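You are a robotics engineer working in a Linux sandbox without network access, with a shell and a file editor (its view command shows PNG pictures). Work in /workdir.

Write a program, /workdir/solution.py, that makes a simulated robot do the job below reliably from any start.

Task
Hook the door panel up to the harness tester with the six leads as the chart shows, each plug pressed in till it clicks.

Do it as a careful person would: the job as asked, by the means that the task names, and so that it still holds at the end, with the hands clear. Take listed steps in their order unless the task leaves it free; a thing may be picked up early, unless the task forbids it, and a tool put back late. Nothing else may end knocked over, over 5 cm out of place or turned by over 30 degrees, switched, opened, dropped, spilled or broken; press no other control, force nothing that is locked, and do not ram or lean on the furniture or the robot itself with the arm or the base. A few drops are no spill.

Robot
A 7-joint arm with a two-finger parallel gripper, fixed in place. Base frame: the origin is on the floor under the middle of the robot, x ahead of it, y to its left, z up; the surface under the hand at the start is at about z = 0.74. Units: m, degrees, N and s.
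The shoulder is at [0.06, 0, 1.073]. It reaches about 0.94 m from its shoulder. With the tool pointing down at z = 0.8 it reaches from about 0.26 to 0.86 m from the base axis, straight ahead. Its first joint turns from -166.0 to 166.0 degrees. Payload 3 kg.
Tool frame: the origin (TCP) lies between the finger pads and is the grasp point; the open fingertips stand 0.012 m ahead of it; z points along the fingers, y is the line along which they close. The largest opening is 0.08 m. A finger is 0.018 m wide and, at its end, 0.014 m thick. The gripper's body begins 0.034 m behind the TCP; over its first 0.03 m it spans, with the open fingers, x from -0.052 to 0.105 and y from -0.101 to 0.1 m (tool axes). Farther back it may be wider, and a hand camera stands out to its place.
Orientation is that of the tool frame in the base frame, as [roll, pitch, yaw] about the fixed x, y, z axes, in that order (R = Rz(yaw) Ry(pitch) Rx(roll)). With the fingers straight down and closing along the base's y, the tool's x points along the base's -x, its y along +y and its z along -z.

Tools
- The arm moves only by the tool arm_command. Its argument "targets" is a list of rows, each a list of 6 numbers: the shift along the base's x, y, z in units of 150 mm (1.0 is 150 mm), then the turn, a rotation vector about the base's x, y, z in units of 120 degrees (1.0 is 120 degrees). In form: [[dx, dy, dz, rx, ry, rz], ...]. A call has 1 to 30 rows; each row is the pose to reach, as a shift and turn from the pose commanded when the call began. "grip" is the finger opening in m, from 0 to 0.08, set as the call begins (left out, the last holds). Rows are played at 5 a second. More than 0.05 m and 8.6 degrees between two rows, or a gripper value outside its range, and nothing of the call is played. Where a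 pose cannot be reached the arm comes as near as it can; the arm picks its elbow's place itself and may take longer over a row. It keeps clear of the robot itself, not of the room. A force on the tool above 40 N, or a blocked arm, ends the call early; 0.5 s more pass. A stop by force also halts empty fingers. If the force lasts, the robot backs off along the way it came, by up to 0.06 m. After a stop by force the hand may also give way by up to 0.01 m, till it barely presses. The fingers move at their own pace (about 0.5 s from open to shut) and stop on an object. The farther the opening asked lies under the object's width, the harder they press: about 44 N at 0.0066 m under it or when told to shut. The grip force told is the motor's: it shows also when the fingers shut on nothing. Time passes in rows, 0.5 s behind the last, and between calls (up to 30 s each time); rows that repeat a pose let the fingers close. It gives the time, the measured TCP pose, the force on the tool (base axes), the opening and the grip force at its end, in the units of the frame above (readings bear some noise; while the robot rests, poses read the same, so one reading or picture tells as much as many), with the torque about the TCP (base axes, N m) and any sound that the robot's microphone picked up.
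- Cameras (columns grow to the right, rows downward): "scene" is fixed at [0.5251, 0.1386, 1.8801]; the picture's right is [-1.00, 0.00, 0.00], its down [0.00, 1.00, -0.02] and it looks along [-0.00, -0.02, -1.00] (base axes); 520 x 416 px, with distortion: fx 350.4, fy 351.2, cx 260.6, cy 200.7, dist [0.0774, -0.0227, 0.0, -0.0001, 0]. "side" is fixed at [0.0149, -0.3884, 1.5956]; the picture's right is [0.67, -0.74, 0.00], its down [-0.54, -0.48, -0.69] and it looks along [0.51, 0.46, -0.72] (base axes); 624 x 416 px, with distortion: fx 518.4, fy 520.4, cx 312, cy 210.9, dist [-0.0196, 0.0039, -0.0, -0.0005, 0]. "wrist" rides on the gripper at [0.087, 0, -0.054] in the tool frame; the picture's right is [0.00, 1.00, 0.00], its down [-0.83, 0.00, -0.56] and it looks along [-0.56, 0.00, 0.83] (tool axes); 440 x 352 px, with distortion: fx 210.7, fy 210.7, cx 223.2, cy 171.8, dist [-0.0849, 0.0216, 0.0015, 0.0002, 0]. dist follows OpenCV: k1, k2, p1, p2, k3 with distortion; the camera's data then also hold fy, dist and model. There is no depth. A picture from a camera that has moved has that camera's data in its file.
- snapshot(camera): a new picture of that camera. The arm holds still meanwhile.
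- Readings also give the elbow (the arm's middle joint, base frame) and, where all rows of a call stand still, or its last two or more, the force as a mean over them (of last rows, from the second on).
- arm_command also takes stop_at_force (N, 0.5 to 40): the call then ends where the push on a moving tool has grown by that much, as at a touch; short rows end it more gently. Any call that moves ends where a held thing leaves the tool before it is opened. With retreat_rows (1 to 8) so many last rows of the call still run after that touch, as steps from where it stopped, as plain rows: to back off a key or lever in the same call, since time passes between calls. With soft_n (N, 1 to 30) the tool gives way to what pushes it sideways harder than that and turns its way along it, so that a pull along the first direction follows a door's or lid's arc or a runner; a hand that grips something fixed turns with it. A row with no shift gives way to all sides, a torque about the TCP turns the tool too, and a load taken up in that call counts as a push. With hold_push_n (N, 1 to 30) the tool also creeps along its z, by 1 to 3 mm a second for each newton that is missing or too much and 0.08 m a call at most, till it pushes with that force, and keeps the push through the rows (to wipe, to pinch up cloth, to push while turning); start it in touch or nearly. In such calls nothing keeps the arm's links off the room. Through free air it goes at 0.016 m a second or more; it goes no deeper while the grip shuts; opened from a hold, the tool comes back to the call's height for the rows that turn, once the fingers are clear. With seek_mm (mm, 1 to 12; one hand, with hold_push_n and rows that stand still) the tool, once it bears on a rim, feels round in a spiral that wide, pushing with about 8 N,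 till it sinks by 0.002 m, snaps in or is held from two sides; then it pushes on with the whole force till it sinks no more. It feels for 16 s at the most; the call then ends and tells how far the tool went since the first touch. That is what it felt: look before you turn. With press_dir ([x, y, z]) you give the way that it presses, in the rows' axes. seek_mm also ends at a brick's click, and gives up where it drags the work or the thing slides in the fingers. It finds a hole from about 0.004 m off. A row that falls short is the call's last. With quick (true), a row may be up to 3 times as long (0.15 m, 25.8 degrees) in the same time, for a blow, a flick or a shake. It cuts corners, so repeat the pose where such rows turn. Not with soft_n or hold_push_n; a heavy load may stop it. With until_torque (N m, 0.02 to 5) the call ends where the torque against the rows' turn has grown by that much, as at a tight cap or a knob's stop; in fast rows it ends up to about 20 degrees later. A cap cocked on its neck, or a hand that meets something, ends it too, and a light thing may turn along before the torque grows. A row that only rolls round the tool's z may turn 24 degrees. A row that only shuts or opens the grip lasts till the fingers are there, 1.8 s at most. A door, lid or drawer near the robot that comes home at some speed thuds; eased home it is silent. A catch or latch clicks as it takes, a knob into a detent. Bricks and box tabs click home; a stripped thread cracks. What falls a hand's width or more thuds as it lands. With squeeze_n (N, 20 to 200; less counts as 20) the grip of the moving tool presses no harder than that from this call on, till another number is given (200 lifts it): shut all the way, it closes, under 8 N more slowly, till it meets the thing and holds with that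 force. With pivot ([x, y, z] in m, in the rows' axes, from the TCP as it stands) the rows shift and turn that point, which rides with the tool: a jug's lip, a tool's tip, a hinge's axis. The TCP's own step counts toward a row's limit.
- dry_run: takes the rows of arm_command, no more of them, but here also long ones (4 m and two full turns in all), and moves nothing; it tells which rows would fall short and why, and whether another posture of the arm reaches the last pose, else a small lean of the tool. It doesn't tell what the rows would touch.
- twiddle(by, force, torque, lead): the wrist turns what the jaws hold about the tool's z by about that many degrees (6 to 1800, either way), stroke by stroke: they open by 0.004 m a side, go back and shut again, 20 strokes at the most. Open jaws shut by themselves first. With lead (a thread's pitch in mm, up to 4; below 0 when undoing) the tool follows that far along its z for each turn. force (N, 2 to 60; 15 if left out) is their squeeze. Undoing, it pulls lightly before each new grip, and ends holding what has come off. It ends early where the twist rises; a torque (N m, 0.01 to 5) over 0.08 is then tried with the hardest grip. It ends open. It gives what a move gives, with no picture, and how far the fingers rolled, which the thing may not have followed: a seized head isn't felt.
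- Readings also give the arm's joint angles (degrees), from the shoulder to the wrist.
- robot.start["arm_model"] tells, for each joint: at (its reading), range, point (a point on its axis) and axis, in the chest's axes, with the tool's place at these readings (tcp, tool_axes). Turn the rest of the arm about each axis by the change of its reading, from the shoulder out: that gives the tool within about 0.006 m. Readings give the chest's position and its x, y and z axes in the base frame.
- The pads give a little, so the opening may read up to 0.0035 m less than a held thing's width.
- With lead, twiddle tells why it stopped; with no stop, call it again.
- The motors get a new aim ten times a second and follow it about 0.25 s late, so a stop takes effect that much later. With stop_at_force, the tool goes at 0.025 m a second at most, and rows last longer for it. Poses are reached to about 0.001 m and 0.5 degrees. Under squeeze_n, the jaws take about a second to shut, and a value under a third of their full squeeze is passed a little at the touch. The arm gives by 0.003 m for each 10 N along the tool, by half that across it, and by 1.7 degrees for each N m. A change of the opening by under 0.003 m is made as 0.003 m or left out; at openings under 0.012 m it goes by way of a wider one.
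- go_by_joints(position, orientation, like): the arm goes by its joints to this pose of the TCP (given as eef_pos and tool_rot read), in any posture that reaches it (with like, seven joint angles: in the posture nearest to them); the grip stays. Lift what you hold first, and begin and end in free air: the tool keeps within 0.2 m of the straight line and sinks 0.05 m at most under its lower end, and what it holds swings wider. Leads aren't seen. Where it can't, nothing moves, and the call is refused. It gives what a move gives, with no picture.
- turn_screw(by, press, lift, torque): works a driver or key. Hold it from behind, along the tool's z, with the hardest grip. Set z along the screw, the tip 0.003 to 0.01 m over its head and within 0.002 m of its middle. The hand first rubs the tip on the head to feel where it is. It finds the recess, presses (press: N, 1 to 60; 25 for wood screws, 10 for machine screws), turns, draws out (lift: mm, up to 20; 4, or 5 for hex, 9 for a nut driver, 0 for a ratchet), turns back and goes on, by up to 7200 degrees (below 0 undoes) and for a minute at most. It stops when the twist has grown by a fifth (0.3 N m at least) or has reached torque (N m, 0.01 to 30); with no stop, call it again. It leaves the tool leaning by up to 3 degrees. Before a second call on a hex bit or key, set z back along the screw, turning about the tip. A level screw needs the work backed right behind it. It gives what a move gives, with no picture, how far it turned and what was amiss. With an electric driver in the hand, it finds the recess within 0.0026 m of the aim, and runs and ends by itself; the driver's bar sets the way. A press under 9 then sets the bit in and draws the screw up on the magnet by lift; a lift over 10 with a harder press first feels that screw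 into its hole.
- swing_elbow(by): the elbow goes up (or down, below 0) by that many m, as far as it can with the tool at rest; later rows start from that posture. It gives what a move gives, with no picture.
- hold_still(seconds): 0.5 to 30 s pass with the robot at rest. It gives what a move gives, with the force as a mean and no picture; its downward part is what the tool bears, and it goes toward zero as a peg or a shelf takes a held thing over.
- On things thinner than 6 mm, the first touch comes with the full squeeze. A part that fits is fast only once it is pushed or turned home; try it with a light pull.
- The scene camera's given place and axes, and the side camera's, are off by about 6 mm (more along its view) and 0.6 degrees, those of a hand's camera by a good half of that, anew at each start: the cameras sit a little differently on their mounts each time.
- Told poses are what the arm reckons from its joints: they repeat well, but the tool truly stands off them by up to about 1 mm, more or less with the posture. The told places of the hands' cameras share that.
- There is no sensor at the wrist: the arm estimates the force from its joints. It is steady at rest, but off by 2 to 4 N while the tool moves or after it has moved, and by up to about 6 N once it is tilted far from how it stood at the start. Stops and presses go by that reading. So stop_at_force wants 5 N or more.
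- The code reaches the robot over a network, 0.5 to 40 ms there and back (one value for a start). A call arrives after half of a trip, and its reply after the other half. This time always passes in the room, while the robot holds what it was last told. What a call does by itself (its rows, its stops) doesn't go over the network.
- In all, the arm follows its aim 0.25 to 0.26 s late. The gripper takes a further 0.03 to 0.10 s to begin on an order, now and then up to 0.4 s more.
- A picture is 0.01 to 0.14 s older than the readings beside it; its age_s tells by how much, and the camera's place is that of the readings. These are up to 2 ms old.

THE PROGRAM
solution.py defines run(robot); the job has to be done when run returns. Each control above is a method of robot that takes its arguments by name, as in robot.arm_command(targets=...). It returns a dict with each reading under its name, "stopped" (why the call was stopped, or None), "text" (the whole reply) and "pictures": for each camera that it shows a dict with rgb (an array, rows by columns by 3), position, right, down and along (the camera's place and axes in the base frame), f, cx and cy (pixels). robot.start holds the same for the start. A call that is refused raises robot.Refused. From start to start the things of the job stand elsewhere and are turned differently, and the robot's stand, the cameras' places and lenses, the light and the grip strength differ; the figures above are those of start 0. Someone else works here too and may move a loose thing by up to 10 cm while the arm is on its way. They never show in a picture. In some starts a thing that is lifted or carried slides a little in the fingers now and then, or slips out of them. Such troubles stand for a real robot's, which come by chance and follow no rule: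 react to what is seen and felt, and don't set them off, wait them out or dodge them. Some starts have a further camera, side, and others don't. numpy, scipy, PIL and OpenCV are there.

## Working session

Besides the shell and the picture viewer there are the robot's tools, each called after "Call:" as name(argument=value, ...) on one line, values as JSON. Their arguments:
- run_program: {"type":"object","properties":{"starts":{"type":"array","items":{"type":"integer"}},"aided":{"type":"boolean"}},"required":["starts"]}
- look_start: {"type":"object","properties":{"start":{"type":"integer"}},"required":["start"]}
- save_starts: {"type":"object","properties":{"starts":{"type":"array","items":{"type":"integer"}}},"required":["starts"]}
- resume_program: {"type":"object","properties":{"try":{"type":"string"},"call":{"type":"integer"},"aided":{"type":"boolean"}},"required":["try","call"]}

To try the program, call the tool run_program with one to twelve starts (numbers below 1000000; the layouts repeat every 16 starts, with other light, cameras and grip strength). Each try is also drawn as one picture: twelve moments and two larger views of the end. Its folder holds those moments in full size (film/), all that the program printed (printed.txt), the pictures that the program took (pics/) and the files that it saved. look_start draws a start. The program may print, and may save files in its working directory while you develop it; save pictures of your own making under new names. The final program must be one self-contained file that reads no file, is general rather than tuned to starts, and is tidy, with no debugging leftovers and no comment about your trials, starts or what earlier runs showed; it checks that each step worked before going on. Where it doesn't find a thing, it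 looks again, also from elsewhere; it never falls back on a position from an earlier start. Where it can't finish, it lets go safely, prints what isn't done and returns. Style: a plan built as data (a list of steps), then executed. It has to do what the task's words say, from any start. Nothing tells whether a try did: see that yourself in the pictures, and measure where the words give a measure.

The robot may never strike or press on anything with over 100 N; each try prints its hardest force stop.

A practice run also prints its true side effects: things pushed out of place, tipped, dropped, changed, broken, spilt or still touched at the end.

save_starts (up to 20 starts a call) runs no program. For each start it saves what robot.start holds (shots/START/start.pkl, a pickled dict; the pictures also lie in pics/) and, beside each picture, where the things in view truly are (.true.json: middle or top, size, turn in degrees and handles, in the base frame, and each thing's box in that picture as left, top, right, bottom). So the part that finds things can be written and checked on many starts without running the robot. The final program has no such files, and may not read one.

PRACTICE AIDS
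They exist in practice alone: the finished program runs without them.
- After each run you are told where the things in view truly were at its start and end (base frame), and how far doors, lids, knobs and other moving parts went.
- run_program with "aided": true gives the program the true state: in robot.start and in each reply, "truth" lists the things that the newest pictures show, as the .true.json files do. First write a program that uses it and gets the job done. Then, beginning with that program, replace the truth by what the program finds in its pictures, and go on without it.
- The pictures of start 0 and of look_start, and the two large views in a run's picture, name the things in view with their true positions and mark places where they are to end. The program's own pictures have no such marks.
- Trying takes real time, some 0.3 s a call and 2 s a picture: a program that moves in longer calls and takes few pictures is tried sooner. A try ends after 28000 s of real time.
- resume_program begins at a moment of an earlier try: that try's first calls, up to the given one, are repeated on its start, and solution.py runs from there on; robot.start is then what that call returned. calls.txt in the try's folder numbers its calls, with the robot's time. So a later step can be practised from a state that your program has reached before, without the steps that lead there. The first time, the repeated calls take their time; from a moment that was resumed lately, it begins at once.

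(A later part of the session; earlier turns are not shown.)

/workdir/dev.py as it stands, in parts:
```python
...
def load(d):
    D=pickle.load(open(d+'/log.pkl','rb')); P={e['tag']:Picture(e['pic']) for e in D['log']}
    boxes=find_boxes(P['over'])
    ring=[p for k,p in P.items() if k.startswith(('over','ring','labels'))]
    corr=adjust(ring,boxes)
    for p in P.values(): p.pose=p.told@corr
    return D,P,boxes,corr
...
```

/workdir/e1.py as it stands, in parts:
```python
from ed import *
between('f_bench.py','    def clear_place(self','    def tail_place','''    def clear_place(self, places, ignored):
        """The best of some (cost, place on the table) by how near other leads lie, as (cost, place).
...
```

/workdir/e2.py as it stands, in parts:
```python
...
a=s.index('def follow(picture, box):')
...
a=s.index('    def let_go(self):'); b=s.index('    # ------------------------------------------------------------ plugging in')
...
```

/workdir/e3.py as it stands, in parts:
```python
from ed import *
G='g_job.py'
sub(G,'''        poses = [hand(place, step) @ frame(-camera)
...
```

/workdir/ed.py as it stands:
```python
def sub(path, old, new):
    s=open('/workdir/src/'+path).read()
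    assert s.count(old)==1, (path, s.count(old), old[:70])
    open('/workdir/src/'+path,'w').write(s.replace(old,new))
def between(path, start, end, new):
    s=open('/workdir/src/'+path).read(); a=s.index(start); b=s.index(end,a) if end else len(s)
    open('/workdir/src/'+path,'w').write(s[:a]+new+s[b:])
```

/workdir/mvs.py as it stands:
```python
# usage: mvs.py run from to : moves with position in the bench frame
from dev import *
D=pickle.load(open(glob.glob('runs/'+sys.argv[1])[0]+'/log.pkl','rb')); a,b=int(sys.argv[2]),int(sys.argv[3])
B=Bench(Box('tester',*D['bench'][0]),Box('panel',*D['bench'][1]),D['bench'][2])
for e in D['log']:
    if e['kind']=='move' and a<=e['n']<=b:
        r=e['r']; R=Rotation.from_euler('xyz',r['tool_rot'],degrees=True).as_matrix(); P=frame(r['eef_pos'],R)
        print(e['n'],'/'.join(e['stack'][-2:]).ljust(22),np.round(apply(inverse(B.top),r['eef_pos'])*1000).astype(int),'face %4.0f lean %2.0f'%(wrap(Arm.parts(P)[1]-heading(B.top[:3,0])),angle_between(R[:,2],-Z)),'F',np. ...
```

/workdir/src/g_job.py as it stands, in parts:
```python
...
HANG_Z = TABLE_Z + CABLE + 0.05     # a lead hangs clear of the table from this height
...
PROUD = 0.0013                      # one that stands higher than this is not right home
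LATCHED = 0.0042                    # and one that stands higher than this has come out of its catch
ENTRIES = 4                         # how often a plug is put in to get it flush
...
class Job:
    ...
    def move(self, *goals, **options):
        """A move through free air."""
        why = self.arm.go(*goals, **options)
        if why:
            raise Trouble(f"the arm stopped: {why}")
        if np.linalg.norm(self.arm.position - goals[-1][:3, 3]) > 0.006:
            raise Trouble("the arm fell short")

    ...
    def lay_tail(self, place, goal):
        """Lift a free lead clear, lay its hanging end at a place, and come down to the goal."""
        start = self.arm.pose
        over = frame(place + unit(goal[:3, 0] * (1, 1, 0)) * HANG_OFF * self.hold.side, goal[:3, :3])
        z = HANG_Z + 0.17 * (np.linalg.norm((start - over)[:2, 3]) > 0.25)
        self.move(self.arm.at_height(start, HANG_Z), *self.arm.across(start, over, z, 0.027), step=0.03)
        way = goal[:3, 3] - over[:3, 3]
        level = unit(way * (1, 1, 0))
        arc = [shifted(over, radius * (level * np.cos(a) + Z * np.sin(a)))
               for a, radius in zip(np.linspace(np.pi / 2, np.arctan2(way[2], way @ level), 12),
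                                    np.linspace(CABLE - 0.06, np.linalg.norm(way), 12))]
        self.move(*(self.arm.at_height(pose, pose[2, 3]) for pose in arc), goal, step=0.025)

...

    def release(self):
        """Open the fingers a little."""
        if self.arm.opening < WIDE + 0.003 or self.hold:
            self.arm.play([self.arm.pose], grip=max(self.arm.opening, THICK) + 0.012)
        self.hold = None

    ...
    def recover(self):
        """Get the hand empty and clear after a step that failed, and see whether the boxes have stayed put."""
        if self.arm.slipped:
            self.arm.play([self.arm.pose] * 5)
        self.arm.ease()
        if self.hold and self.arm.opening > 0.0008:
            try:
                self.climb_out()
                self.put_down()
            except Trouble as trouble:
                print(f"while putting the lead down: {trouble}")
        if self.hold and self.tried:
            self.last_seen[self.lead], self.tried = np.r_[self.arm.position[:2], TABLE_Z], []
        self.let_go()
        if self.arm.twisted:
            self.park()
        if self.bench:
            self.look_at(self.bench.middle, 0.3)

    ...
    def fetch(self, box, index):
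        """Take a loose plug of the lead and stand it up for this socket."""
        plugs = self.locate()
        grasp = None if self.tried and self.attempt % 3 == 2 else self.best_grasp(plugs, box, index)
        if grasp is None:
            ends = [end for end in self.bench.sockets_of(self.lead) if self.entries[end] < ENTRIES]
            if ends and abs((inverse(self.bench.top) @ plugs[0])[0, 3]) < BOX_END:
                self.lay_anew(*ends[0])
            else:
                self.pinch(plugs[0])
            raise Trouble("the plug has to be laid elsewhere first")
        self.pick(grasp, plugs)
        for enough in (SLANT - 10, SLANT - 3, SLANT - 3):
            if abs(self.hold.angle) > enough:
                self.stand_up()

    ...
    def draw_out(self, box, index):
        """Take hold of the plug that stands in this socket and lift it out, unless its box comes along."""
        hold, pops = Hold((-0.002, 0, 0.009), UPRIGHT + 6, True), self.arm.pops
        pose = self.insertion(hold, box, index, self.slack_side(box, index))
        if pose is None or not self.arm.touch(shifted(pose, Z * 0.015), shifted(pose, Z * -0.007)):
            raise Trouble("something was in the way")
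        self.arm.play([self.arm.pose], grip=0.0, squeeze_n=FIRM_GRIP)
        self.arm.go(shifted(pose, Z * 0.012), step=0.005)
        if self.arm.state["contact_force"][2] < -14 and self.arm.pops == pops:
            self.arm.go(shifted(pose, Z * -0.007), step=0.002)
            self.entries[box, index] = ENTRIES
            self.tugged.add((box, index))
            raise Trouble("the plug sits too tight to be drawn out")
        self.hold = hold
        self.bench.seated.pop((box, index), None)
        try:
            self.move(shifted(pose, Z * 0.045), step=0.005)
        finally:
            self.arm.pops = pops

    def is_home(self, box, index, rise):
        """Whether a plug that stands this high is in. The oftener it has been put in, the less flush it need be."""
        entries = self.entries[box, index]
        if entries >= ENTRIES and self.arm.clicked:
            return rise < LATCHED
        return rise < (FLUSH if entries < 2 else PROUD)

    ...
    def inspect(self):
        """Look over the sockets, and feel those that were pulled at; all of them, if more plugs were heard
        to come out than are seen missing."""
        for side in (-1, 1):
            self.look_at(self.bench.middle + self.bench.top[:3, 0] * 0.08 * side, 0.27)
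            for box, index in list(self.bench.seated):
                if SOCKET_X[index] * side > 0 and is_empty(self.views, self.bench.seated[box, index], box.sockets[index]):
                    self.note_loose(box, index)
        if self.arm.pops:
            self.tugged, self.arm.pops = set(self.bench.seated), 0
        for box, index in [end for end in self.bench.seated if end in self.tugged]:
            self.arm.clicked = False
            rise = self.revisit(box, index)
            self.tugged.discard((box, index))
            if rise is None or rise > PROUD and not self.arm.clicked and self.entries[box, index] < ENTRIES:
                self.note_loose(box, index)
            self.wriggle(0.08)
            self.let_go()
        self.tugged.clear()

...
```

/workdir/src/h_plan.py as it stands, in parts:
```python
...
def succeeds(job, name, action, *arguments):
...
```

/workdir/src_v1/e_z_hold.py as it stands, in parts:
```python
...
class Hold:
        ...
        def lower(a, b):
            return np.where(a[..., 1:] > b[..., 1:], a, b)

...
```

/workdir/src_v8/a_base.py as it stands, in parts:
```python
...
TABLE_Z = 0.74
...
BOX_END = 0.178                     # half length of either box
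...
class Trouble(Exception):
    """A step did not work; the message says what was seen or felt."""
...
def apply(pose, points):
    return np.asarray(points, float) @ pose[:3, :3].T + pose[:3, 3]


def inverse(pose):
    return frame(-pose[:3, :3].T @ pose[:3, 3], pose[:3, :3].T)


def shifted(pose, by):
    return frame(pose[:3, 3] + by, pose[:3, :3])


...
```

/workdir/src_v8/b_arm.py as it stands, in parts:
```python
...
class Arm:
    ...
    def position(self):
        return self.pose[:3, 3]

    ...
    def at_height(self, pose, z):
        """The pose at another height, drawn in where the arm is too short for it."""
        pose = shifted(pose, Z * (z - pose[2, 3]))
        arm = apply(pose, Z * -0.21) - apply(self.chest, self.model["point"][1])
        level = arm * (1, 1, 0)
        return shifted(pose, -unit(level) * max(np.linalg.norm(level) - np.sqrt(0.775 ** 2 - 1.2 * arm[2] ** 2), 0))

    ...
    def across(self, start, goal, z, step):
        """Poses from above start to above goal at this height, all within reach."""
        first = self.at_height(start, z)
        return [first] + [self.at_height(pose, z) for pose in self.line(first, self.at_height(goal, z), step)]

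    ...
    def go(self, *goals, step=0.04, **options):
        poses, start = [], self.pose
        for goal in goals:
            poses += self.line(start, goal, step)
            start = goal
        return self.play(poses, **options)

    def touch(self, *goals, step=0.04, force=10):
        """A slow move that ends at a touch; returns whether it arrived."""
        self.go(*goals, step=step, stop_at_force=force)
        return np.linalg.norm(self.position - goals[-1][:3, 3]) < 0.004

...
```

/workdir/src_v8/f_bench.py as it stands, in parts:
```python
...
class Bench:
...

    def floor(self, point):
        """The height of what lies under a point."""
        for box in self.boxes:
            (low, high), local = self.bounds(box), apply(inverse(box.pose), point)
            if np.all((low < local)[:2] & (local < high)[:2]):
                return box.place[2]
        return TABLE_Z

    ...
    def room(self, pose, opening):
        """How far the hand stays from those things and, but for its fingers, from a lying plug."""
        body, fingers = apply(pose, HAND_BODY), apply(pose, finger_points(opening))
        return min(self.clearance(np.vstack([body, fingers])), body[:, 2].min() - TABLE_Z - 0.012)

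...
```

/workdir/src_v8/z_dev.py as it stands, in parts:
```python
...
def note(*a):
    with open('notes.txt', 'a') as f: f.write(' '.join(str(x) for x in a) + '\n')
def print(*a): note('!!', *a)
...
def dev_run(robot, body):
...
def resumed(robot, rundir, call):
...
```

```bash
cd /workdir; grep -v 'the force on the tool changed' runs/063_start77/notes.txt | grep -v 'thumb/ease\|hold@\|wriggle@' | cut -c1-140 | head -330
```

```text
== yellow panel 3 call 670 t 0 q [69, 25, -35, 101, 12, 74, -10]
  grasp@675 plug [-0.062, 0.03, 0.045] r 0.60 head -105 pitch 11 xup 0.81 | ang -90 w1 lean 11 open 39 of 1 err []
!! yellow lead into panel socket 3: the plug has turned in the fingers
  put down at [-0.37, 0.03] call 696
   call 701 recover/park/untwist F [-2, 0, -3]   []
== yellow panel 3 call 705 t 1536 q [47, 20, -2, 98, 0, 77, -4]
  grasp@713 plug [-0.31, 0.051, 0.015] r 0.71 head -178 pitch -32 xup 0.85 | ang 30 w1 lean 28 open 27 of 1 err []
!! yellow lead into panel socket 3: the fingers closed to 0.0002 m, which is no plug
== yellow panel 3 call 728 t 1583 q [58, 21, -13, 98, 3, 77, -7]
!! yellow lead into panel socket 3: the fingers missed the cable
== yellow panel 3 call 747 t 1621 q [56, 20, -12, 98, 3, 77, -6]
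  grasp@751 plug [-0.335, 0.078, 0.007] r 0.75 head 175 pitch 0 xup 1.00 | ang -70 w1 lean 20 open 27 of 1 err []
  cable@768 -21
  swept@772 -145
  cable@773 -16
  swept@777 145
  cable@778 164
  swept@782 145
  cable@783 164
   call 787 go_on/seat/enter F [-1, 1, -2] stopped in row 5: it sank and bears again, or is held from two sides;   [1.6, 2.1, -6.7]
  felt@791 4.9
   call 792 go_on/seat/thumb F [-6, -4, 28]  snap []
  felt@795 0.1
-- inspect 799 0 []
!! the orange plug has come out of tester socket 6
== orange tester 6 call 807 t 1729 q [70, 25, -36, 101, 13, 74, -13]
  felt@817 None
  no grasp [[0.14, 0.044, 0.024]]
  felt@838 3.6
   call 843 fetch/lay_anew/draw_out F [0, 0, -5]  pop []
  drawn out@844
!! orange lead into tester socket 6: the fingers stand at 0.0034 m: the plug is askew or has slipped out
   call 849 recover/put_down/lay_tail F [0, 0, -3] stopped in row 5: the force on the tool passed its limit at 48 N (the  pop, pop []
!! while putting the lead down: the arm stopped: stopped in row 5: the force on the tool passed its limit at 48 N (the readings are from aft
   call 850 recover/let_go/release F [1, 0, -3]  thud []
   call 852 recover/park/untwist F [-1, 0, -3]   []
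!! the tester has been shifted by 0.014 m
!! the panel has been shifted by 0.002 m
-- inspect 856 2 []
!! the blue plug has come out of panel socket 2
!! the blue plug has come out of tester socket 4
== blue panel 2 call 864 t 1834 q [43, 19, -5, 104, 0, 72, -4]
  felt@872 None
  no grasp [[0.038, -0.051, 0.044]]
!! blue lead into panel socket 2: the hand has no room to take the lead
== blue panel 2 call 893 t 1885 q [50, 19, -5, 100, 0, 76, -4]
  no grasp [[0.037, -0.049, 0.045]]
!! blue lead into panel socket 2: the hand has no room to take the lead
== blue panel 2 call 906 t 1906 q [57, 21, 6, 97, 1, 77, 13]
  no grasp [[0.039, -0.052, 0.041]]
  pinched [0.094, 0.0, 0.004] opening 0.0029 call 919
!! blue lead into panel socket 2: the plug has to be laid elsewhere first
  put down at [-0.28, -0.04] call 923
== blue panel 2 call 930 t 1969 q [48, 19, -3, 100, 0, 76, -4]
  grasp@938 plug [-0.411, -0.036, 0.007] r 0.70 head 41 pitch 0 xup 1.00 | ang 80 w1 lean 10 open 27 of 2 err []
!! blue lead into panel socket 2: the fingers stand at 0.0218 m: the plug is askew or has slipped out
  put down at [-0.34, -0.04] call 948
== blue panel 2 call 956 t 2028 q [38, 19, 9, 100, -4, 76, -2]
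  grasp@960 plug [-0.458, 0.001, 0.009] r 0.76 head -162 pitch 0 xup 0.00 | ang 60 w0 lean 30 open 24 of 2 err []
!! blue lead into panel socket 2: something was in the way
  put down at [-0.28, 0.08] call 973
   call 978 recover/park/untwist F [0, 1, -3]   []
== blue panel 2 call 982 t 2095 q [47, 19, -2, 100, -1, 76, -4]
  grasp@986 plug [-0.269, 0.062, 0.007] r 0.70 head 9 pitch 0 xup 1.00 | ang 60 w1 lean 30 open 27 of 2 err []
  cable@1004 -65
  swept@1008 -35
   call 1013 go_on/seat/enter F [-3, -1, 1] stopped in row 5: it sank and bears again, or is held from two sides;  snap [0.4, 2.0, -11.0]
  looks@1015 True match 0.21 rise -0.5 true []
== blue tester 4 call 1017 t 2172 q [53, 2, 12, 127, -1, 51, 21]
  felt@1026 None
  no grasp [[-0.191, -0.024, 0.009]]
  pinched [-0.09, 0.0, 0.004] opening 0.0034 call 1047
!! blue lead into tester socket 4: the plug has to be laid elsewhere first
  put down at [-0.33, -0.0] call 1050
== blue tester 4 call 1057 t 2266 q [48, 19, -2, 100, 0, 76, -4]
  grasp@1065 plug [-0.215, -0.009, 0.009] r 0.61 head 78 pitch 0 xup 0.00 | ang 70 w0 lean 23 open 26 of 1 err []
  cable@1081 176
  swept@1085 -180
  cable@1086 176
  swept@1090 145
  cable@1091 171
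  swept@1095 35
  cable@1096 171
   call 1100 go_on/seat/enter F [0, 0, -3] stopped in row 5: it sank and bears again, or is held from two sides;   [-0.5, -1.2, -3.8]
   call 1104 thumb/feel_rise/touch F [1, 0, -2] stopped in row 2: the held thing left the tool; the commanded pose is   []
  felt@1105 5.2
   call 1106 go_on/seat/thumb F [-7, -8, 28]  snap []
  felt@1109 -0.0
-- inspect 1117 0 [('panel', 2), ('tester', 4)]
  felt@1133 -0.1
   call 1134 inspect/revisit/thumb F [-6, -10, 29]   []
  felt@1137 -0.5
  felt@1152 0.1
   call 1153 inspect/revisit/thumb F [-7, -6, 28]   []
  felt@1156 -0.2
== orange tester 6 call 1162 t 2464 q [40, 12, 11, 114, -3, 54, -166]
  grasp@1171 plug [0.032, -0.017, 0.044] r 0.54 head -57 pitch -24 xup 0.03 | ang 70 w0 lean 4 open 24 of 1 err []
   call 1200 go_on/seat/enter F [-1, -1, -2] stopped in row 5: it sank and bears again, or is held from two sides;   [1.0, -0.9, -6.6]
  felt@1204 2.8
   call 1205 go_on/seat/thumb F [-11, -5, 29]  snap []
  felt@1208 -0.0
== orange panel 4 call 1212 t 2573 q [64, 11, -26, 117, 6, 53, -93]
  felt@1221 None
  grasp@1229 plug [0.369, 0.093, 0.009] r 0.71 head -62 pitch 0 xup 0.00 | ang 60 w0 lean 30 open 24 of 1 err []
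  cable@1245 60
  swept@1249 145
  cable@1250 60
  swept@1254 -145
  cable@1255 55
  swept@1259 145
  cable@1260 60
   call 1264 go_on/seat/enter F [-1, -1, 0] stopped in row 5: it sank and bears again, or is held from two sides;   [-1.1, -0.7, -4.1]
  felt@1268 4.6
   call 1269 go_on/seat/thumb F [-6, -5, 30]  snap []
  felt@1272 -0.3
-- inspect 1276 0 []
FEEL ALL
-- inspect 1285 1 []
  felt@1301 8.8
   call 1302 inspect/revisit/thumb F [-2, -4, 26]   []
  felt@1305 5.5
   call 1306 inspect/revisit/thumb F [-3, -4, 27]   []
   call 1307 inspect/revisit/thumb F [1, -3, 6] stopped in row 6: the force on the tool passed its limit at 45 N (the   []
  felt@1310 6.0
   call 1311 inspect/revisit/thumb F [-1, -5, 30]   []
   call 1312 inspect/revisit/thumb F [-6, 0, -1] stopped in row 6: the force on the tool passed its limit at 40 N (the   []
  felt@1314 1.9
   call 1315 inspect/revisit/thumb F [-6, -5, 30]   []
   call 1316 inspect/revisit/thumb F [-6, -3, 10] stopped in row 6: the force on the tool passed its limit at 40 N (the   []
  felt@1319 3.1
!! the white plug has come out of panel socket 5
  felt@1334 -0.2
   call 1335 inspect/revisit/thumb F [-7, -11, 28]   []
  felt@1338 -0.1
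  felt@1352 5.1
   call 1353 inspect/revisit/thumb F [-5, -9, 29]   []
  felt@1356 2.3
   call 1357 inspect/revisit/thumb F [-5, -11, 28]   []
   call 1358 inspect/revisit/thumb F [-5, -12, 33]   []
  felt@1361 1.9
   call 1362 inspect/revisit/thumb F [-5, -9, 26]   []
   call 1363 inspect/revisit/thumb F [-1, -1, 4] stopped in row 6: the force on the tool passed its limit at 41 N (the   []
  felt@1365 3.1
   call 1366 inspect/revisit/thumb F [-5, -6, 29]   []
   call 1367 inspect/revisit/thumb F [-2, 1, 3] stopped in row 7: the force on the tool passed its limit at 41 N (the   []
  felt@1369 2.8
!! the red plug has come out of panel socket 1
  felt@1383 -0.1
   call 1384 inspect/revisit/thumb F [-8, -13, 28]   []
  felt@1387 -0.1
  felt@1402 -0.1
   call 1403 inspect/revisit/thumb F [-8, -7, 28]   []
  felt@1406 -0.5
  felt@1421 4.1
   call 1422 inspect/revisit/thumb F [0, 1, 1] stopped in row 6: the force on the tool passed its limit at 40 N (the   []
  felt@1424 3.9
   call 1425 inspect/revisit/thumb F [-6, -1, 28]   []
   call 1426 inspect/revisit/thumb F [0, 0, 34]   []
   call 1428 inspect/revisit/thumb F [2, 3, 8]   []
  felt@1429 3.2
   call 1430 inspect/revisit/thumb F [-1, -1, 2] stopped in row 5: the force on the tool passed its limit at 40 N (the   []
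   call 1431 inspect/revisit/thumb F [-1, 0, 10]   []
  felt@1434 3.8
   call 1435 inspect/revisit/thumb F [0, 2, 1] stopped in row 4: the force on the tool passed its limit at 40 N (the   []
  felt@1439 2.6
!! the green plug has come out of tester socket 5
  felt@1453 -0.5
   call 1454 inspect/revisit/thumb F [-5, -11, 28]   []
  felt@1457 -0.5
  felt@1472 0.0
   call 1473 inspect/revisit/thumb F [-5, -8, 28]   []
  felt@1476 -0.2
  felt@1490 -0.4
   call 1491 inspect/revisit/thumb F [-5, -10, 29]   []
  felt@1494 -0.5
  felt@1509 3.1
   call 1510 inspect/revisit/thumb F [-6, -9, 29]   []
  felt@1513 -0.3
  felt@1529 0.7
   call 1530 inspect/revisit/thumb F [-10, -6, 30]   []
  felt@1533 0.3
  felt@1548 -0.5
   call 1549 inspect/revisit/thumb F [-8, -10, 29]   []
  felt@1552 -0.5
== white panel 5 call 1558 t 3231 q [54, -1, -1, 131, 0, 50, 8]
  felt@1566 4.3
   call 1567 go_on/revisit/thumb F [-1, 1, 1] stopped in row 6: the force on the tool passed its limit at 46 N (the   []
  felt@1569 3.2
   call 1570 go_on/revisit/thumb F [1, 0, 0] stopped in row 8: the force on the tool passed its limit at 40 N (the   []
  felt@1574 1.7
   call 1575 go_on/revisit/thumb F [-4, -6, 28]   []
   call 1576 go_on/revisit/thumb F [2, 1, 0] stopped in row 5: the force on the tool passed its limit at 40 N (the   []
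  felt@1578 1.5
   call 1579 go_on/revisit/thumb F [-6, -6, 29]   []
   call 1580 go_on/revisit/thumb F [-1, -2, 1] stopped in row 5: the force on the tool passed its limit at 42 N (the   []
  felt@1582 0.8
   call 1587 go_on/settle/draw_out F [4, -1, -11]   []
   call 1588 go_on/settle/draw_out F [-1, 0, -4]  pop []
!! white lead into panel socket 5: the arm fell short
   call 1589 rises/pull/touch F [3, 1, -9]   []
== white panel 5 call 1596 t 3295 q [56, 21, 6, 96, 1, 77, 12]
  felt@1604 2.5
   call 1605 go_on/revisit/thumb F [0, 1, 26]   []
  felt@1608 None
!! white lead into panel socket 5: no loose white plug was found
== white panel 5 call 1648 t 3380 q [52, 19, -7, 100, 1, 77, -5]
  felt@1657 6.9
   call 1658 lay_anew/revisit/thumb F [1, -1, 2] stopped in row 8: the force on the tool passed its limit at 42 N (the   []
   call 1659 lay_anew/revisit/thumb F [0, -2, -2] stopped in row 1: the held thing left the tool; the commanded pose is   []
  felt@1660 3.4
   call 1665 go_on/lay_anew/draw_out F [0, 0, -3]  pop []
  drawn out@1666
   call 1676 lay_anew/seat/enter F [0, 0, -2] stopped in row 5: it sank and bears again, or is held from two sides;  snap [1.5, -0.5, -8.6]
  looks@1678 True match 0.24 rise 0.1 true []
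  laid anew@1680
  grasp@1685 plug [-0.258, 0.099, 0.013] r 0.73 head -127 pitch -18 xup 0.16 | ang 80 w0 lean 9 open 26 of 1 err []
  cable@1701 -15
  swept@1705 -145
  cable@1706 -10
  swept@1710 180
  cable@1711 -65
  swept@1715 -145
  cable@1716 130
   call 1720 go_on/seat/enter F [-1, 0, 0] stopped in row 5: the force on the tool passed its limit at 40 N (the   [1.0, 2.0, -7.6]
   call 1723 go_on/seat/thumb F [2, 0, -1] stopped in row 2: the held thing left the tool; the commanded pose is   []
  felt@1724 1.8
   call 1725 go_on/seat/thumb F [-6, -6, 26]  snap []
  felt@1728 -0.5
== red panel 1 call 1732 t 3558 q [-21, -4, 67, 132, 4, 50, -182]
   call 1735 go_on/park/untwist F [0, 0, -2]   []
  felt@1743 -0.3
   call 1744 go_on/revisit/thumb F [-4, -12, 28]   []
  felt@1747 -0.4
== green tester 5 call 1751 t 3601 q [63, 7, 7, 121, -1, 52, 26]
  felt@1760 1.0
   call 1761 go_on/revisit/thumb F [-8, -1, 26]   []
  felt@1764 -0.3
-- inspect 1768 0 []
END seated 12 t 3653 cpu 102
```

```bash
cd /workdir && cat src/e_z_hold.py | sed -n 60,117p; grep -n "pop\|thud" runs/063_start77/notes.txt | cut -c1-170; python mvs.py 063_start77 671 704 | cut -c1-130; python mvs.py 063_start77 834 851 | cut -c1-130
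```

```text
    def matches(values):
        spin = Rotation.from_rotvec(np.outer(values[:, 3], Y), degrees=True).as_matrix()

        def pixels(section, ys):
            points = np.array([(x, y, z) for y in ys for x, z in section])
            spots = picture.project(apply(tool, points @ spin.transpose(0, 2, 1) + values[:, None, :3]))
            return spots.reshape(len(values), len(ys), len(section), 2).astype(np.float32)

        def edge(section, ys, choose):
            spots = pixels(section, ys)
            return np.take_along_axis(spots, choose(spots[..., 1:], 2)[:, :, None], 2)[:, :, 0]

        def read(image, spots):
            return cv2.remap(image, spots[..., 0], spots[..., 1], cv2.INTER_CUBIC).mean(1)

        def unless_hidden(match, upper, lower):
            return 0.15 + (match - 0.15) * np.clip((lower - upper)[:, 0, 1] / 3, 0, 1)

        tip = edge([(nose, TIP), (-nose, TIP)], (-0.002, 0, 0.002), np.argmin)
        brow = edge([*body[:2], (nose, LONG / 2)], middle, np.argmin)
        collar = edge([*body[2:4], (SLEEVE[0], -LONG / 2)], middle, np.argmax)
        cuff = edge([SLEEVE[1:]], middle, np.argmax)
        sides = pixels([(front - 0.001, z) for z in np.linspace(-0.01, 0.01, 5)], (-side, side))
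        cheeks = pixels([(nose, z) for z in (0.019, 0.021, 0.023)], (-cheek, cheek))
        return np.array([unless_hidden(-read(lighter, tip), tip[:, 1:], brow[:, :1]),
                         -read(brighter, cheeks[:, 0]), read(brighter, cheeks[:, 1]), read(down, brow),
                         read(top, edge(body, flanks, np.argmin)), read(bottom, edge(body, flanks, np.argmax)),
                         -read(down, collar), unless_hidden(read(down, cuff), collar, cuff),
                         read(left, sides[:, 0]), read(right, sides[:, 1])])

    return matches


def fit_hold(picture, tool, colour, balance, guess):
    """The hold whose edges best match the picture, as (match, Hold); a good match is over 0.25."""
    matches, expected = edge_matcher(picture, tool, colour, balance, guess.wide), np.r_[guess.middle, guess.angle]

    def merit(values):
        surprise = (((values - expected) / (0.003, 0.0005, 0.003, 8)) ** 2).sum(1)
        return matches(values).sum(0) - 0.3 * np.log1p(surprise / 3)

    fits = np.array([climb(merit, expected, (0.0025, 0.0004, 0.0025, 7), 8, 1200, 40)]
                    + [climb(merit, (0, 0, 0.012, angle), (0.005, 0.0004, 0.005, 15), 9, 1200, 30)
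                       for angle in (-60, -20, 15, 50, 85)])
    best = fits[merit(fits).argmax()]
    angle = best[3] - 180 * (guess.side < 0 and best[3] > 60)   # its two ends look alike
    return matches(best[None]).mean(), Hold(best[:3], angle, guess.wide, guess.side)


def fit_rise(picture, seat, colour, balance, wide):
    """How far a plug stands above its seat, a frame amid the plug when it is home, as (match, rise)."""
    matches = edge_matcher(picture, seat, colour, balance, wide)

    def merit(values):
        return matches(values)[3:].sum(0) - 0.1 * ((values / (0.0004, 0.0008, 0.02, 2)) ** 2).sum(1)

    best = climb(merit, (0, 0, -0.002, 0), (0.0005, 0.0008, 0.003, 2), 6, 800, 30)
    return matches(best[None])[3:].mean(), -best[2]
43:   call 843 fetch/lay_anew/draw_out F [0, 0, -5]  pop []
47:   call 849 recover/put_down/lay_tail F [0, 0, -3] stopped in row 5: the force on the tool passed its limit at 48 N (the  pop, pop []
49:   call 850 recover/let_go/release F [1, 0, -3]  thud []
316:   call 1588 go_on/settle/draw_out F [-1, 0, -4]  pop []
335:   call 1665 go_on/lay_anew/draw_out F [0, 0, -3]  pop []
671 park/travel            [  0   4 411] face   97 lean  0 F [ 0  2 -3] op 79.8 t 1434  
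672 look_at/travel         [ 34  43 228] face  100 lean 15 F [ 0  0 -2] op 79.8 t 1437  
674 look_at/travel         [-103   20  228] face  100 lean 15 F [-1  1 -4] op 79.8 t 1439  
676 pick/travel            [-60  43 228] face  -98 lean  9 F [-2  1 -2] op 39.9 t 1446  
677 pick/travel            [-59  45  97] face  -91 lean 10 F [ 1  1 -3] op 39.9 t 1448  
679 pick/come_round        [-59  43  73] face  -91 lean 11 F [ 0  0 -1] op 39.9 t 1449  
680 come_round/touch       [-61  37  49] face  -91 lean 11 F [-1  0 -1] op 39.7 t 1451  
681 fetch/pick             [-61  37  48] face  -91 lean 11 F [ 0 -1 -2] op 17.4 t 1452  
682 fetch/pick             [-62  37 108] face  -91 lean 11 F [-1 -1 -4] op 17.4 t 1454  
684 stand_up/carry         [-149  115  151] face  108 lean 10 F [ 0  0 -2] op 17.4 t 1460  
685 stand_up/carry         [-208  169   90] face   -2 lean 24 F [-1 -1 -2] op 17.6 t 1464  
686 stand_up/touch         [-200  169   61] face   -2 lean 24 F [ 0 -1 -1] op 17.6 t 1466  
687 fetch/stand_up         [-169  168   90] face   -2 lean  0 F [ 0  0 -2] op 17.4 t 1471  
688 fetch/stand_up         [-177  167  102] face   -2 lean  0 F [-1 -1 -4] op 17.4 t 1472  
689 pull/touch             [-177  167  190] face   -2 lean  0 F [ 0 -1 -5] op 17.4 t 1476  
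691 bring/carry            [-29   4 117] face   92 lean  4 F [ 0  1 -3] op 17.4 t 1481  
692 seat/enter             [-28   5 117] face   92 lean  4 F [ 1  0 -3] op 17.0 t 1482  
694 pull/touch             [-28   5 190] face   92 lean  0 F [ 1  0 -3] op 17.0 t 1487  
695 put_down/carry         [-346   40   72] face -164 lean  0 F [ 1  1 -2] op 17.0 t 1509  
696 put_down/touch         [-346   40   38] face -164 lean  0 F [ 0  0 -2] op 17.0 t 1511  
697 let_go/release         [-346   40   38] face -164 lean  0 F [ 0  0 -3] op 29.2 t 1512  
698 pull/touch             [-346   40   73] face -164 lean  0 F [ 1  0 -4] op 29.2 t 1515  
699 pull/touch             [-345   40  260] face -164 lean  0 F [ 0  1 -3] op 29.2 t 1523  
700 park/travel            [ -1   4 410] face   97 lean  0 F [ 0  2 -3] op 29.2 t 1528  
701 park/untwist           [  0   4 410] face   97 lean  0 F [-2  0 -3] op 29.2 t 1530  
702 look_at/travel         [-89  67 271] face   96 lean 15 F [ 0  0 -1] op 80.0 t 1533  
704 look_at/travel         [ 90  86 271] face   96 lean 15 F [-1  0 -3] op 80.0 t 1536  
835 revisit/travel         [28  1 94] face   92 lean  0 F [ 0  1 -3] op 30.2 t 1788  
836 revisit/thumb          [28  1 88] face   92 lean  0 F [ 0  0 -3] op 30.2 t 1789  
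837 revisit/thumb          [28  1 88] face   92 lean  0 F [ 0  0 -3] op 10.3 t 1790  
838 feel_rise/touch        [28  1 78] face   92 lean  0 F [-1  0  0] op 10.3 t 1793 stopped in row 12: the force on the tool 
839 revisit/thumb          [28  1 82] face   92 lean  0 F [ 0  1 -3] op 10.3 t 1794  
840 thumb/release          [28  1 82] face   92 lean  0 F [ 0  1 -3] op 27.3 t 1795  
841 draw_out/touch         [29 -3 62] face   92 lean 10 F [1 1 2] op 27.3 t 1797  
842 lay_anew/draw_out      [27 -3 62] face   92 lean 10 F [0 0 3] op 17.4 t 1798  
843 lay_anew/draw_out      [29 -2 78] face   92 lean 10 F [ 0  0 -5] op 17.2 t 1800  pop
844 lay_anew/draw_out      [ 28  -2 111] face   92 lean 10 F [ 1  0 -4] op 17.2 t 1802  
845 lay_anew/touch         [ 27  -3 202] face   92 lean 10 F [-1  1 -6] op 3.4 t 1806 stopped in row 3: the force on the tool  
846 fetch/lay_anew         [ 29  -2 111] face   92 lean 10 F [ 1 -1 -3] op 3.4 t 1807  
847 seat/enter             [ 29  -2 111] face   92 lean 10 F [ 1 -1 -3] op 3.4 t 1808  
848 pull/touch             [ 29  -2 190] face   92 lean  0 F [ 0  2 -4] op 3.4 t 1812  
849 put_down/lay_tail      [ 32  -1 261] face   92 lean  0 F [ 0  0 -3] op 3.4 t 1813 stopped in row 5: the force on the tool  pop
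850 let_go/release         [ 31  -2 259] face   92 lean  0 F [ 1  0 -3] op 27.3 t 1814  thud
851 park/travel            [  0   4 410] face   97 lean  0 F [ 0 -2 -4] op 27.3 t 1816  
```

```bash
cd /workdir && python - <<'EOF'
import pickle,cv2,numpy as np
D=pickle.load(open('runs/063_start77/log.pkl','rb'))
P={e['n']:e for e in D['log'] if e['kind']=='pic'}
print([ (n,e['stack'][-1]) for n,e in P.items() if n<860])
want=[n for n in P if n in (673,675,702,703,704,705,725,727,744,746,768,783,801,803,805,807,831,833,854,856)]
ims=[]
for n in want:
    im=P[n]['pic']['rgb'][...,::-1].copy(); cv2.putText(im,str(n),(2,14),0,0.5,(0,255,255),1); ims.append(im)
while len(ims)%4: ims.append(0*ims[0])
cv2.imwrite('v/a.png',np.vstack([np.hstack(ims[i:i+4]) for i in range(0,len(ims),4)]))
EOF
```

```text
[(673, 'look_at'), (675, 'look_at'), (678, 'pick'), (683, 'measure'), (690, 'measure'), (693, 'measure'), (703, 'look_at'), (705, 'look_at'), (707, 'look_at'), (709, 'look_at'), (711, 'look_at'), (713, 'look_at'), (715, 'pick'), (726, 'look_at'), (728, 'look_at'), (730, 'look_at'), (732, 'look_at'), (734, 'look_at'), (736, 'look_at'), (745, 'look_at'), (747, 'look_at'), (749, 'look_at'), (751, 'look_at'), (753, 'pick'), (758, 'measure'), (765, 'measure'), (768, 'measure'), (773, 'measure'), (778, 'measure'), (783, 'measure'), (801, 'look_at'), (803, 'look_at'), (805, 'look_at'), (807, 'look_at'), (810, 'look_at'), (812, 'look_at'), (824, 'look_at'), (826, 'look_at'), (828, 'look_at'), (830, 'look_at'), (832, 'look_at'), (834, 'look_at'), (854, 'look_at'), (856, 'look_at'), (858, 'look_at')]
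```

View /workdir/v/a.png

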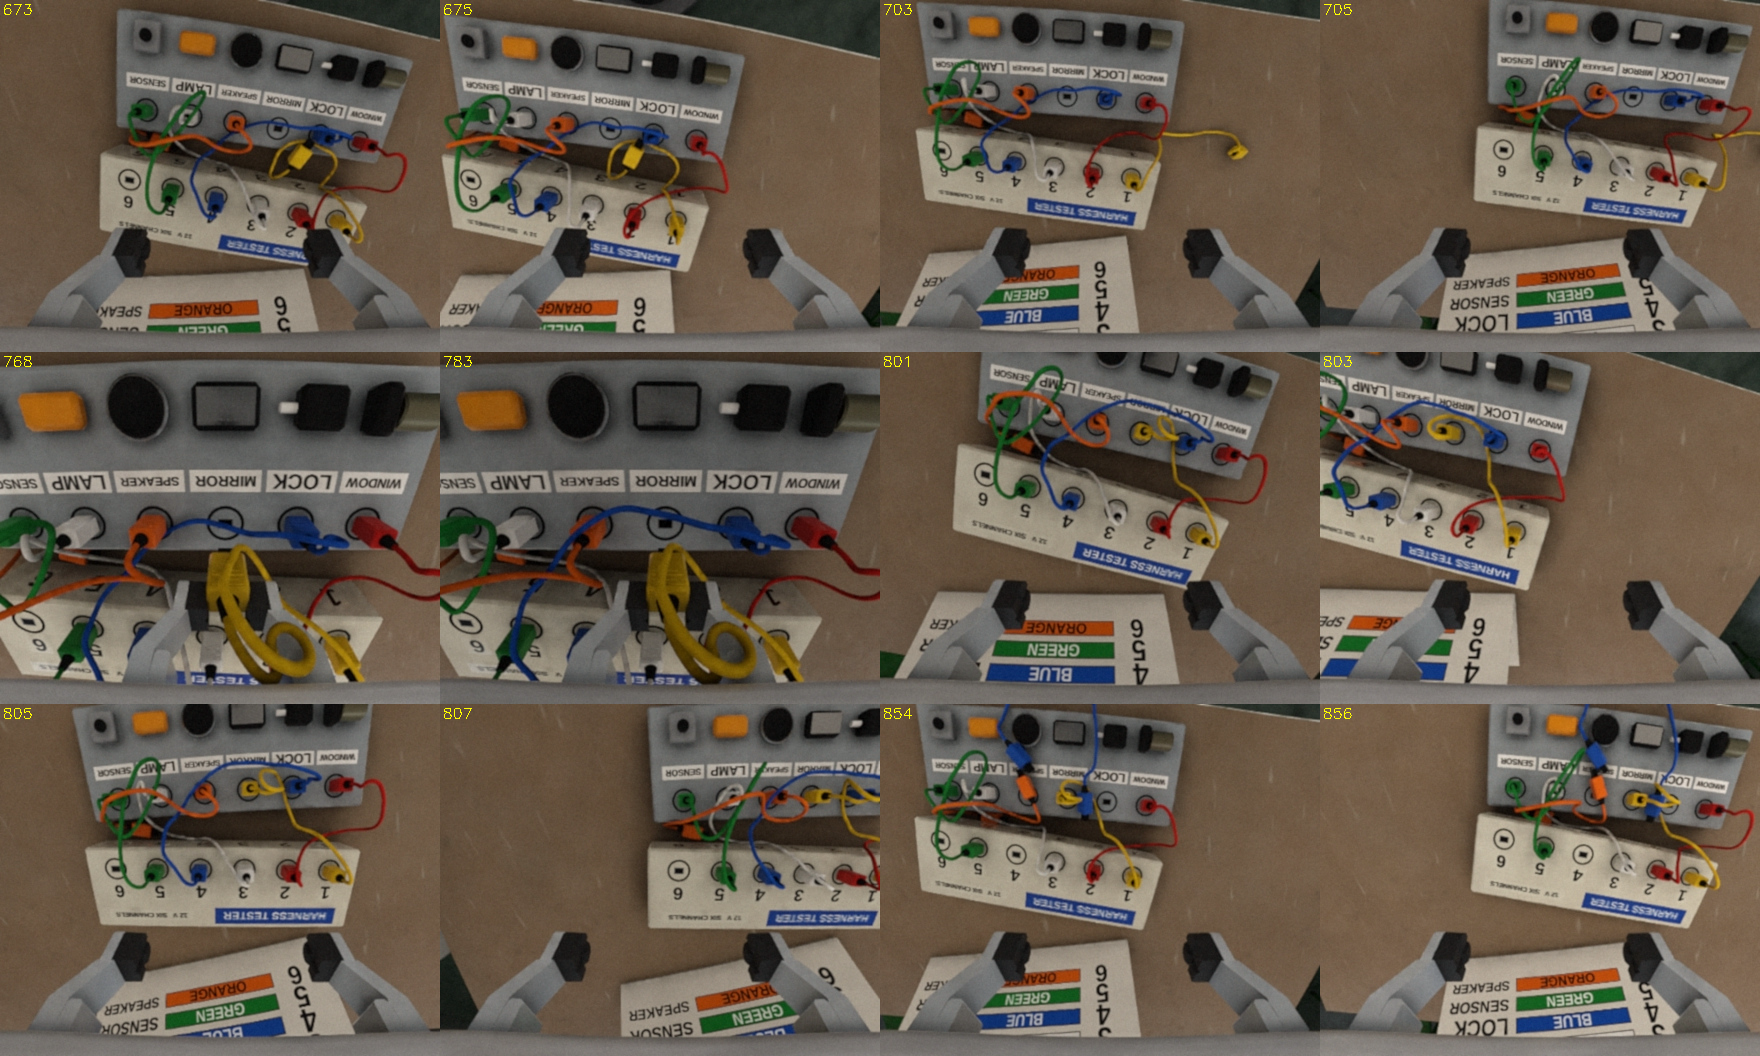

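```bash
cd /workdir && python mvs.py 063_start77 1582 1596 | cut -c1-150; grep -n -B1 -A8 'call 1587' runs/063_start77/notes.txt | cut -c1-170
```

```text
1582 feel_rise/touch        [85  5 76] face   91 lean  0 F [ 0  0 -1] op 9.2 t 3272 stopped in row 8: the force on the tool  
1583 revisit/thumb          [85  5 78] face   91 lean  0 F [ 0  0 -4] op 9.2 t 3273  
1584 thumb/release          [85  5 78] face   91 lean  0 F [ 0  0 -4] op 27.3 t 3274  
1585 draw_out/touch         [85 -3 62] face   91 lean 10 F [1 0 2] op 27.3 t 3276  
1586 settle/draw_out        [86 -3 62] face   91 lean 10 F [ 1 -1  2] op 18.9 t 3278  
1587 settle/draw_out        [86 -5 69] face   91 lean 10 F [  4  -1 -11] op 18.9 t 3279  
1588 settle/draw_out        [ 83  -3 121] face   92 lean 10 F [-1  0 -4] op 17.4 t 3281  pop
1589 pull/touch             [ 84  -2 189] face   91 lean  0 F [ 3  1 -9] op 5.7 t 3285  
1590 put_down/carry         [ 85  -2 194] face   91 lean  0 F [  4   1 -11] op 5.9 t 3286 stopped in row 1: the force on the tool  
1591 let_go/release         [ 84  -2 195] face   91 lean  0 F [ 0  0 -3] op 26.9 t 3287  
1592 pull/touch             [ 83  -3 261] face   91 lean  0 F [ 0  2 -3] op 26.9 t 3291  
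1593 look_at/travel         [ 91  78 271] face   96 lean 15 F [ 0 -1 -2] op 79.6 t 3292  
1595 look_at/travel         [-89  60 271] face   96 lean 15 F [ 1  1 -2] op 79.6 t 3295  
314-  felt@1582 0.8
315:   call 1587 go_on/settle/draw_out F [4, -1, -11]   []
316-   call 1588 go_on/settle/draw_out F [-1, 0, -4]  pop []
317-!! white lead into panel socket 5: the arm fell short
318-   call 1589 rises/pull/touch F [3, 1, -9]   []
319-   call 1590 recover/put_down/carry F [4, 1, -11] stopped in row 1: the force on the tool changed by as much as was aske  []
320-!! while putting the lead down: the arm stopped: stopped in row 1: the force on the tool changed by as much as was asked; the commanded pose now lies on the row's lin
321-== white panel 5 call 1596 t 3295 q [56, 21, 6, 96, 1, 77, 12]
322-   call 1604 thumb/feel_rise/touch F [-1, 1, -1] stopped in row 14: the force on the tool changed by as much as was ask  []
323-  felt@1604 2.5
```

```bash
cd /workdir && python - <<'EOF'
from ed import *
between('g_job.py','        self.arm.go(shifted(pose, Z * 0.012), step=0.005)','    def is_home(','''        self.arm.go(shifted(self.arm.pose, Z * 0.019), step=0.005)
        if self.arm.state["contact_force"][2] < -14 and self.arm.pops == pops:
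            self.arm.go(shifted(self.arm.pose, Z * -0.019), step=0.002)
            self.entries[box, index] = ENTRIES
            self.tugged.add((box, index))
            raise Trouble("the plug sits too tight to be drawn out")
        self.arm.go(shifted(self.arm.pose, Z * 0.015), step=0.005)
        self.hold, self.arm.pops = hold, pops
        self.bench.seated.pop((box, index), None)
        self.move(shifted(pose, Z * 0.045), step=0.01)

''')
sub('g_job.py','''            if rise is None or rise > PROUD and not self.arm.clicked and self.entries[box, index] < ENTRIES:
''','''            if rise is None or rise > LATCHED and not self.arm.clicked:
''')
sub('g_job.py','''        self.move(self.arm.at_height(start, HANG_Z), *self.arm.across(start, over, z, 0.027), step=0.03)
''','''        if self.bench.seated and not any(self.arm.touch(self.arm.at_height(start, HANG_Z)) for _ in range(2)):
            raise Trouble("the lead is caught in the others")
        self.move(self.arm.at_height(start, HANG_Z), *self.arm.across(start, over, z, 0.027), step=0.03)
''')
sub('g_job.py','''                print(f"while putting the lead down: {trouble}")
''','''                print(f"while putting the lead down: {trouble}")
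                self.lower()
''')
sub('g_job.py','''    def release(self):
''','''    def lower(self):
        """Bring what is held straight down, as far as there is room."""
        poses = (shifted(self.arm.pose, Z * -drop) for drop in np.arange(0, self.arm.position[2] - TABLE_Z - 0.04, 0.02))
        self.arm.touch(self.arm.pose, *itertools.takewhile(lambda pose: self.bench.room(pose, 0.03) > 0.015, poses))

    def release(self):
''')
EOF
grep -n "def touch" -A4 src/b_arm.py; sed -n '/def lay_anew/,/def plug_in/p' src/g_job.py
```

```text
142:    def touch(self, *goals, step=0.04, force=10):
143-        """A slow move that ends at a touch; returns whether it arrived."""
144-        self.go(*goals, step=step, stop_at_force=force)
145-        return np.linalg.norm(self.position - goals[-1][:3, 3]) < 0.004
146-
    def lay_anew(self, box, index):
        """Lift the lead by its plug in this socket, so as to lay its loose end in the open, and plug it in again."""
        self.arm.clicked, self.tried = True, []
        if self.revisit(box, index) is None:
            self.note_loose(box, index)
            raise Trouble("the lead is no longer plugged in")
        self.draw_out(box, index)
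        low = self.arm.pose
        if self.arm.touch(self.arm.at_height(low, HANG_Z), force=8):
            self.bring(box, index)
        else:
            self.move(low)
        self.settle(box, index, self.seat(box, index))

    def plug_in(self, colour, box, index):
```

```bash
cd /workdir && python - <<'EOF'
from ed import *
sub('f_bench.py','''    def floor(self, point):
''','''    def is_amid(self, point):
        """Whether a point lies between the boxes' ends."""
        return abs(apply(inverse(self.top), point)[0]) < BOX_END

    def floor(self, point):
''')
sub('g_job.py','''if ends and abs((inverse(self.bench.top) @ plugs[0])[0, 3]) < BOX_END:''','''if ends and self.bench.is_amid(plugs[0][:3, 3]):''')
sub('g_job.py','''        if self.bench.seated and not any(self.arm.touch(self.arm.at_height(start, HANG_Z)) for _ in range(2)):
            raise Trouble("the lead is caught in the others")
''','''        if self.bench.is_amid(start[:3, 3]) and self.arm.go(self.arm.at_height(start, HANG_Z), stop_at_force=10):
            raise Trouble("the lead did not come clear of the others")
''')
sub('g_job.py','''        self.move(self.arm.at_height(start, HANG_Z), *self.arm.across(start, over, z, 0.027), step=0.03)
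''','''        self.move(self.arm.at_height(start, HANG_Z), *self.arm.across(start, over, z, 0.027), step=0.03)
''')
EOF
cat > src/zz_run.py <<'EOF'
def probe(robot):
    job = resumed(robot, '060_start79', 271); b = job.bench
    job.lead = 'green'; job.unsure |= {(b.panel, 5)}; job.entries[b.panel, 5] = 1; job.arm.clicked = True
    if not succeeds(job, 'settle', job.settle, b.panel, 5, 0.0009):
        succeeds(job, 'clear', job.recover)
        job.attempt = 1
        succeeds(job, 'again', job.plug_in, 'green', b.panel, 5)
    note(job.arm.pops, job.tugged)
def run(robot): dev_run(robot, probe)
EOF
./build.sh
```

```text
(no output)
```

Call:
resume_program(try="060_start79", call=271)

```text
start 79: the program ran to its end; ended at 637 s after 40 calls; force stops 0; side effects: none; picture: runs/064_start79/film.png
truly, at the start (base frame, m): red lead middle [0.027, 0.578, 0.744]; red plug middle [0.103, 0.496, 0.747], turned -133.0 degrees; red plug middle [0.127, 0.528, 0.747], turned -60.0 degrees; green lead middle [0.1, 0.546, 0.743]; green plug middle [0.172, 0.46, 0.747], turned 156.0 degrees; green plug middle [0.198, 0.49, 0.747], turned 133.0 degrees; white lead middle [0.233, 0.765, 0.743]; white plug middle [0.23, 0.653, 0.747], turned -155.0 degrees; white plug middle [0.27, 0.659, 0.747], turned -40.0 degrees; yellow lead middle [0.554, 0.02, 0.743]; yellow plug middle [0.467, 0.09, 0.747], turned -29.0 degrees; yellow plug middle [0.497, 0.116, 0.747], turned -87.0 degrees; orange lead middle [0.664, 0.158, 0.743]; orange plug middle [0.566, 0.214, 0.747], turned -20.0 degrees; orange plug middle [0.592, 0.245, 0.747], turned -78.0 degrees; blue lead middle [0.747, 0.193, 0.743]
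truly, at the end (base frame, m): red lead middle [0.271, 0.5, 0.829]; red plug middle [0.274, 0.448, 0.783], turned 49.0 degrees; red plug middle [0.367, 0.502, 0.809], turned 47.0 degrees; green lead middle [0.493, 0.164, 0.786]; green plug middle [0.491, 0.271, 0.783], turned 51.0 degrees; green plug middle [0.616, 0.073, 0.747], turned 33.0 degrees; white lead middle [0.464, 0.373, 0.818]; white plug middle [0.447, 0.306, 0.783], turned 52.0 degrees; white plug middle [0.407, 0.464, 0.809], turned -133.0 degrees; yellow lead middle [0.554, 0.02, 0.743]; yellow plug middle [0.467, 0.09, 0.747], turned -29.0 degrees; yellow plug middle [0.497, 0.116, 0.747], turned -49.0 degrees; orange lead middle [0.664, 0.158, 0.743]; orange plug middle [0.566, 0.214, 0.747], turned -20.0 degrees; orange plug middle [0.592, 0.245, 0.747], turned -78.0 degrees; blue lead middle [0.418, 0.419, 0.836]
```

```bash
cd /workdir && cat runs/064_start79/notes.txt | cut -c1-170; python mvs.py 064_start79 272 290 | cut -c1-130
```

```text
   call 274 probe/settle/draw_out F [-7, -1, -18]   []
   call 275 probe/settle/draw_out F [-2, -4, 12]  pop []
!! settle: the plug sits too tight to be drawn out
   call 282 recover/park/untwist F [0, -1, 0]   []
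== green panel 6 call 286 t 598 q [52, 16, 6, 104, 2, 74, 12]
   call 294 thumb/feel_rise/touch F [0, 0, 2] stopped in row 11: the force on the tool changed by as much as was ask  []
  felt@294 5.6
   call 295 probe/revisit/thumb F [-7, -4, 28]   []
   call 296 revisit/thumb/ease F [-2, -1, 10]   []
   call 298 thumb/feel_rise/touch F [0, -2, 1] stopped in row 4: the force on the tool changed by as much as was aske  []
  felt@298 4.2
   call 299 probe/revisit/thumb F [-8, -4, 28]   []
   call 300 revisit/thumb/ease F [-2, -1, 9]   []
   call 302 thumb/feel_rise/touch F [0, -1, 0] stopped in row 3: the force on the tool changed by as much as was aske  []
  felt@302 4.2
   call 303 probe/revisit/thumb F [-4, -4, 21]  snap []
   call 306 thumb/feel_rise/touch F [-1, -2, 2] stopped in row 5: the force on the tool changed by as much as was aske  []
  felt@306 0.6
1 {(<<run_path>.Box object at 0x7fb932ace5d0>, 5)}
END seated 7 t 637 cpu 1
272 draw_out/touch         [140   8  60] face  -88 lean 10 F [-2 -1  0] op 27.1 t 563  
273 settle/draw_out        [140   8  60] face  -88 lean 10 F [-2 -1  0] op 17.3 t 564  
274 settle/draw_out        [138   8  76] face  -88 lean 10 F [ -7  -1 -18] op 17.3 t 566  
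275 settle/draw_out        [140   9  65] face  -88 lean 10 F [-2 -4 12] op 17.3 t 568  pop
276 recover/ease           [140   9  65] face  -88 lean 10 F [ 0 -2  3] op 17.3 t 569  
277 let_go/release         [140   9  64] face  -88 lean 10 F [ 0 -2  0] op 29.3 t 570  
278 pull/touch             [140  15  98] face  -88 lean 10 F [-1 -2 -2] op 29.3 t 573  
279 pull/touch             [140  15 260] face  -88 lean  0 F [ 0 -1  0] op 29.3 t 580  
280 park/travel            [ 24  32 410] face  113 lean  0 F [-1 -2  0] op 29.3 t 586  
281 park/travel            [  3  35 410] face   85 lean  0 F [ 0 -1  0] op 29.3 t 588  
282 park/untwist           [  4  35 410] face   85 lean  0 F [ 0 -1  0] op 29.3 t 593  
283 look_at/travel         [ 81  69 271] face   86 lean 15 F [-1 -2 -1] op 79.9 t 595  
285 look_at/travel         [-99  82 271] face   86 lean 15 F [ 0 -2 -1] op 79.9 t 598  
287 look_at/travel         [ 65  63 258] face   70 lean 15 F [-1 -1  0] op 79.9 t 600  
289 look_at/travel         [235   1 257] face   70 lean 15 F [ 0 -2 -1] op 79.9 t 602  
```

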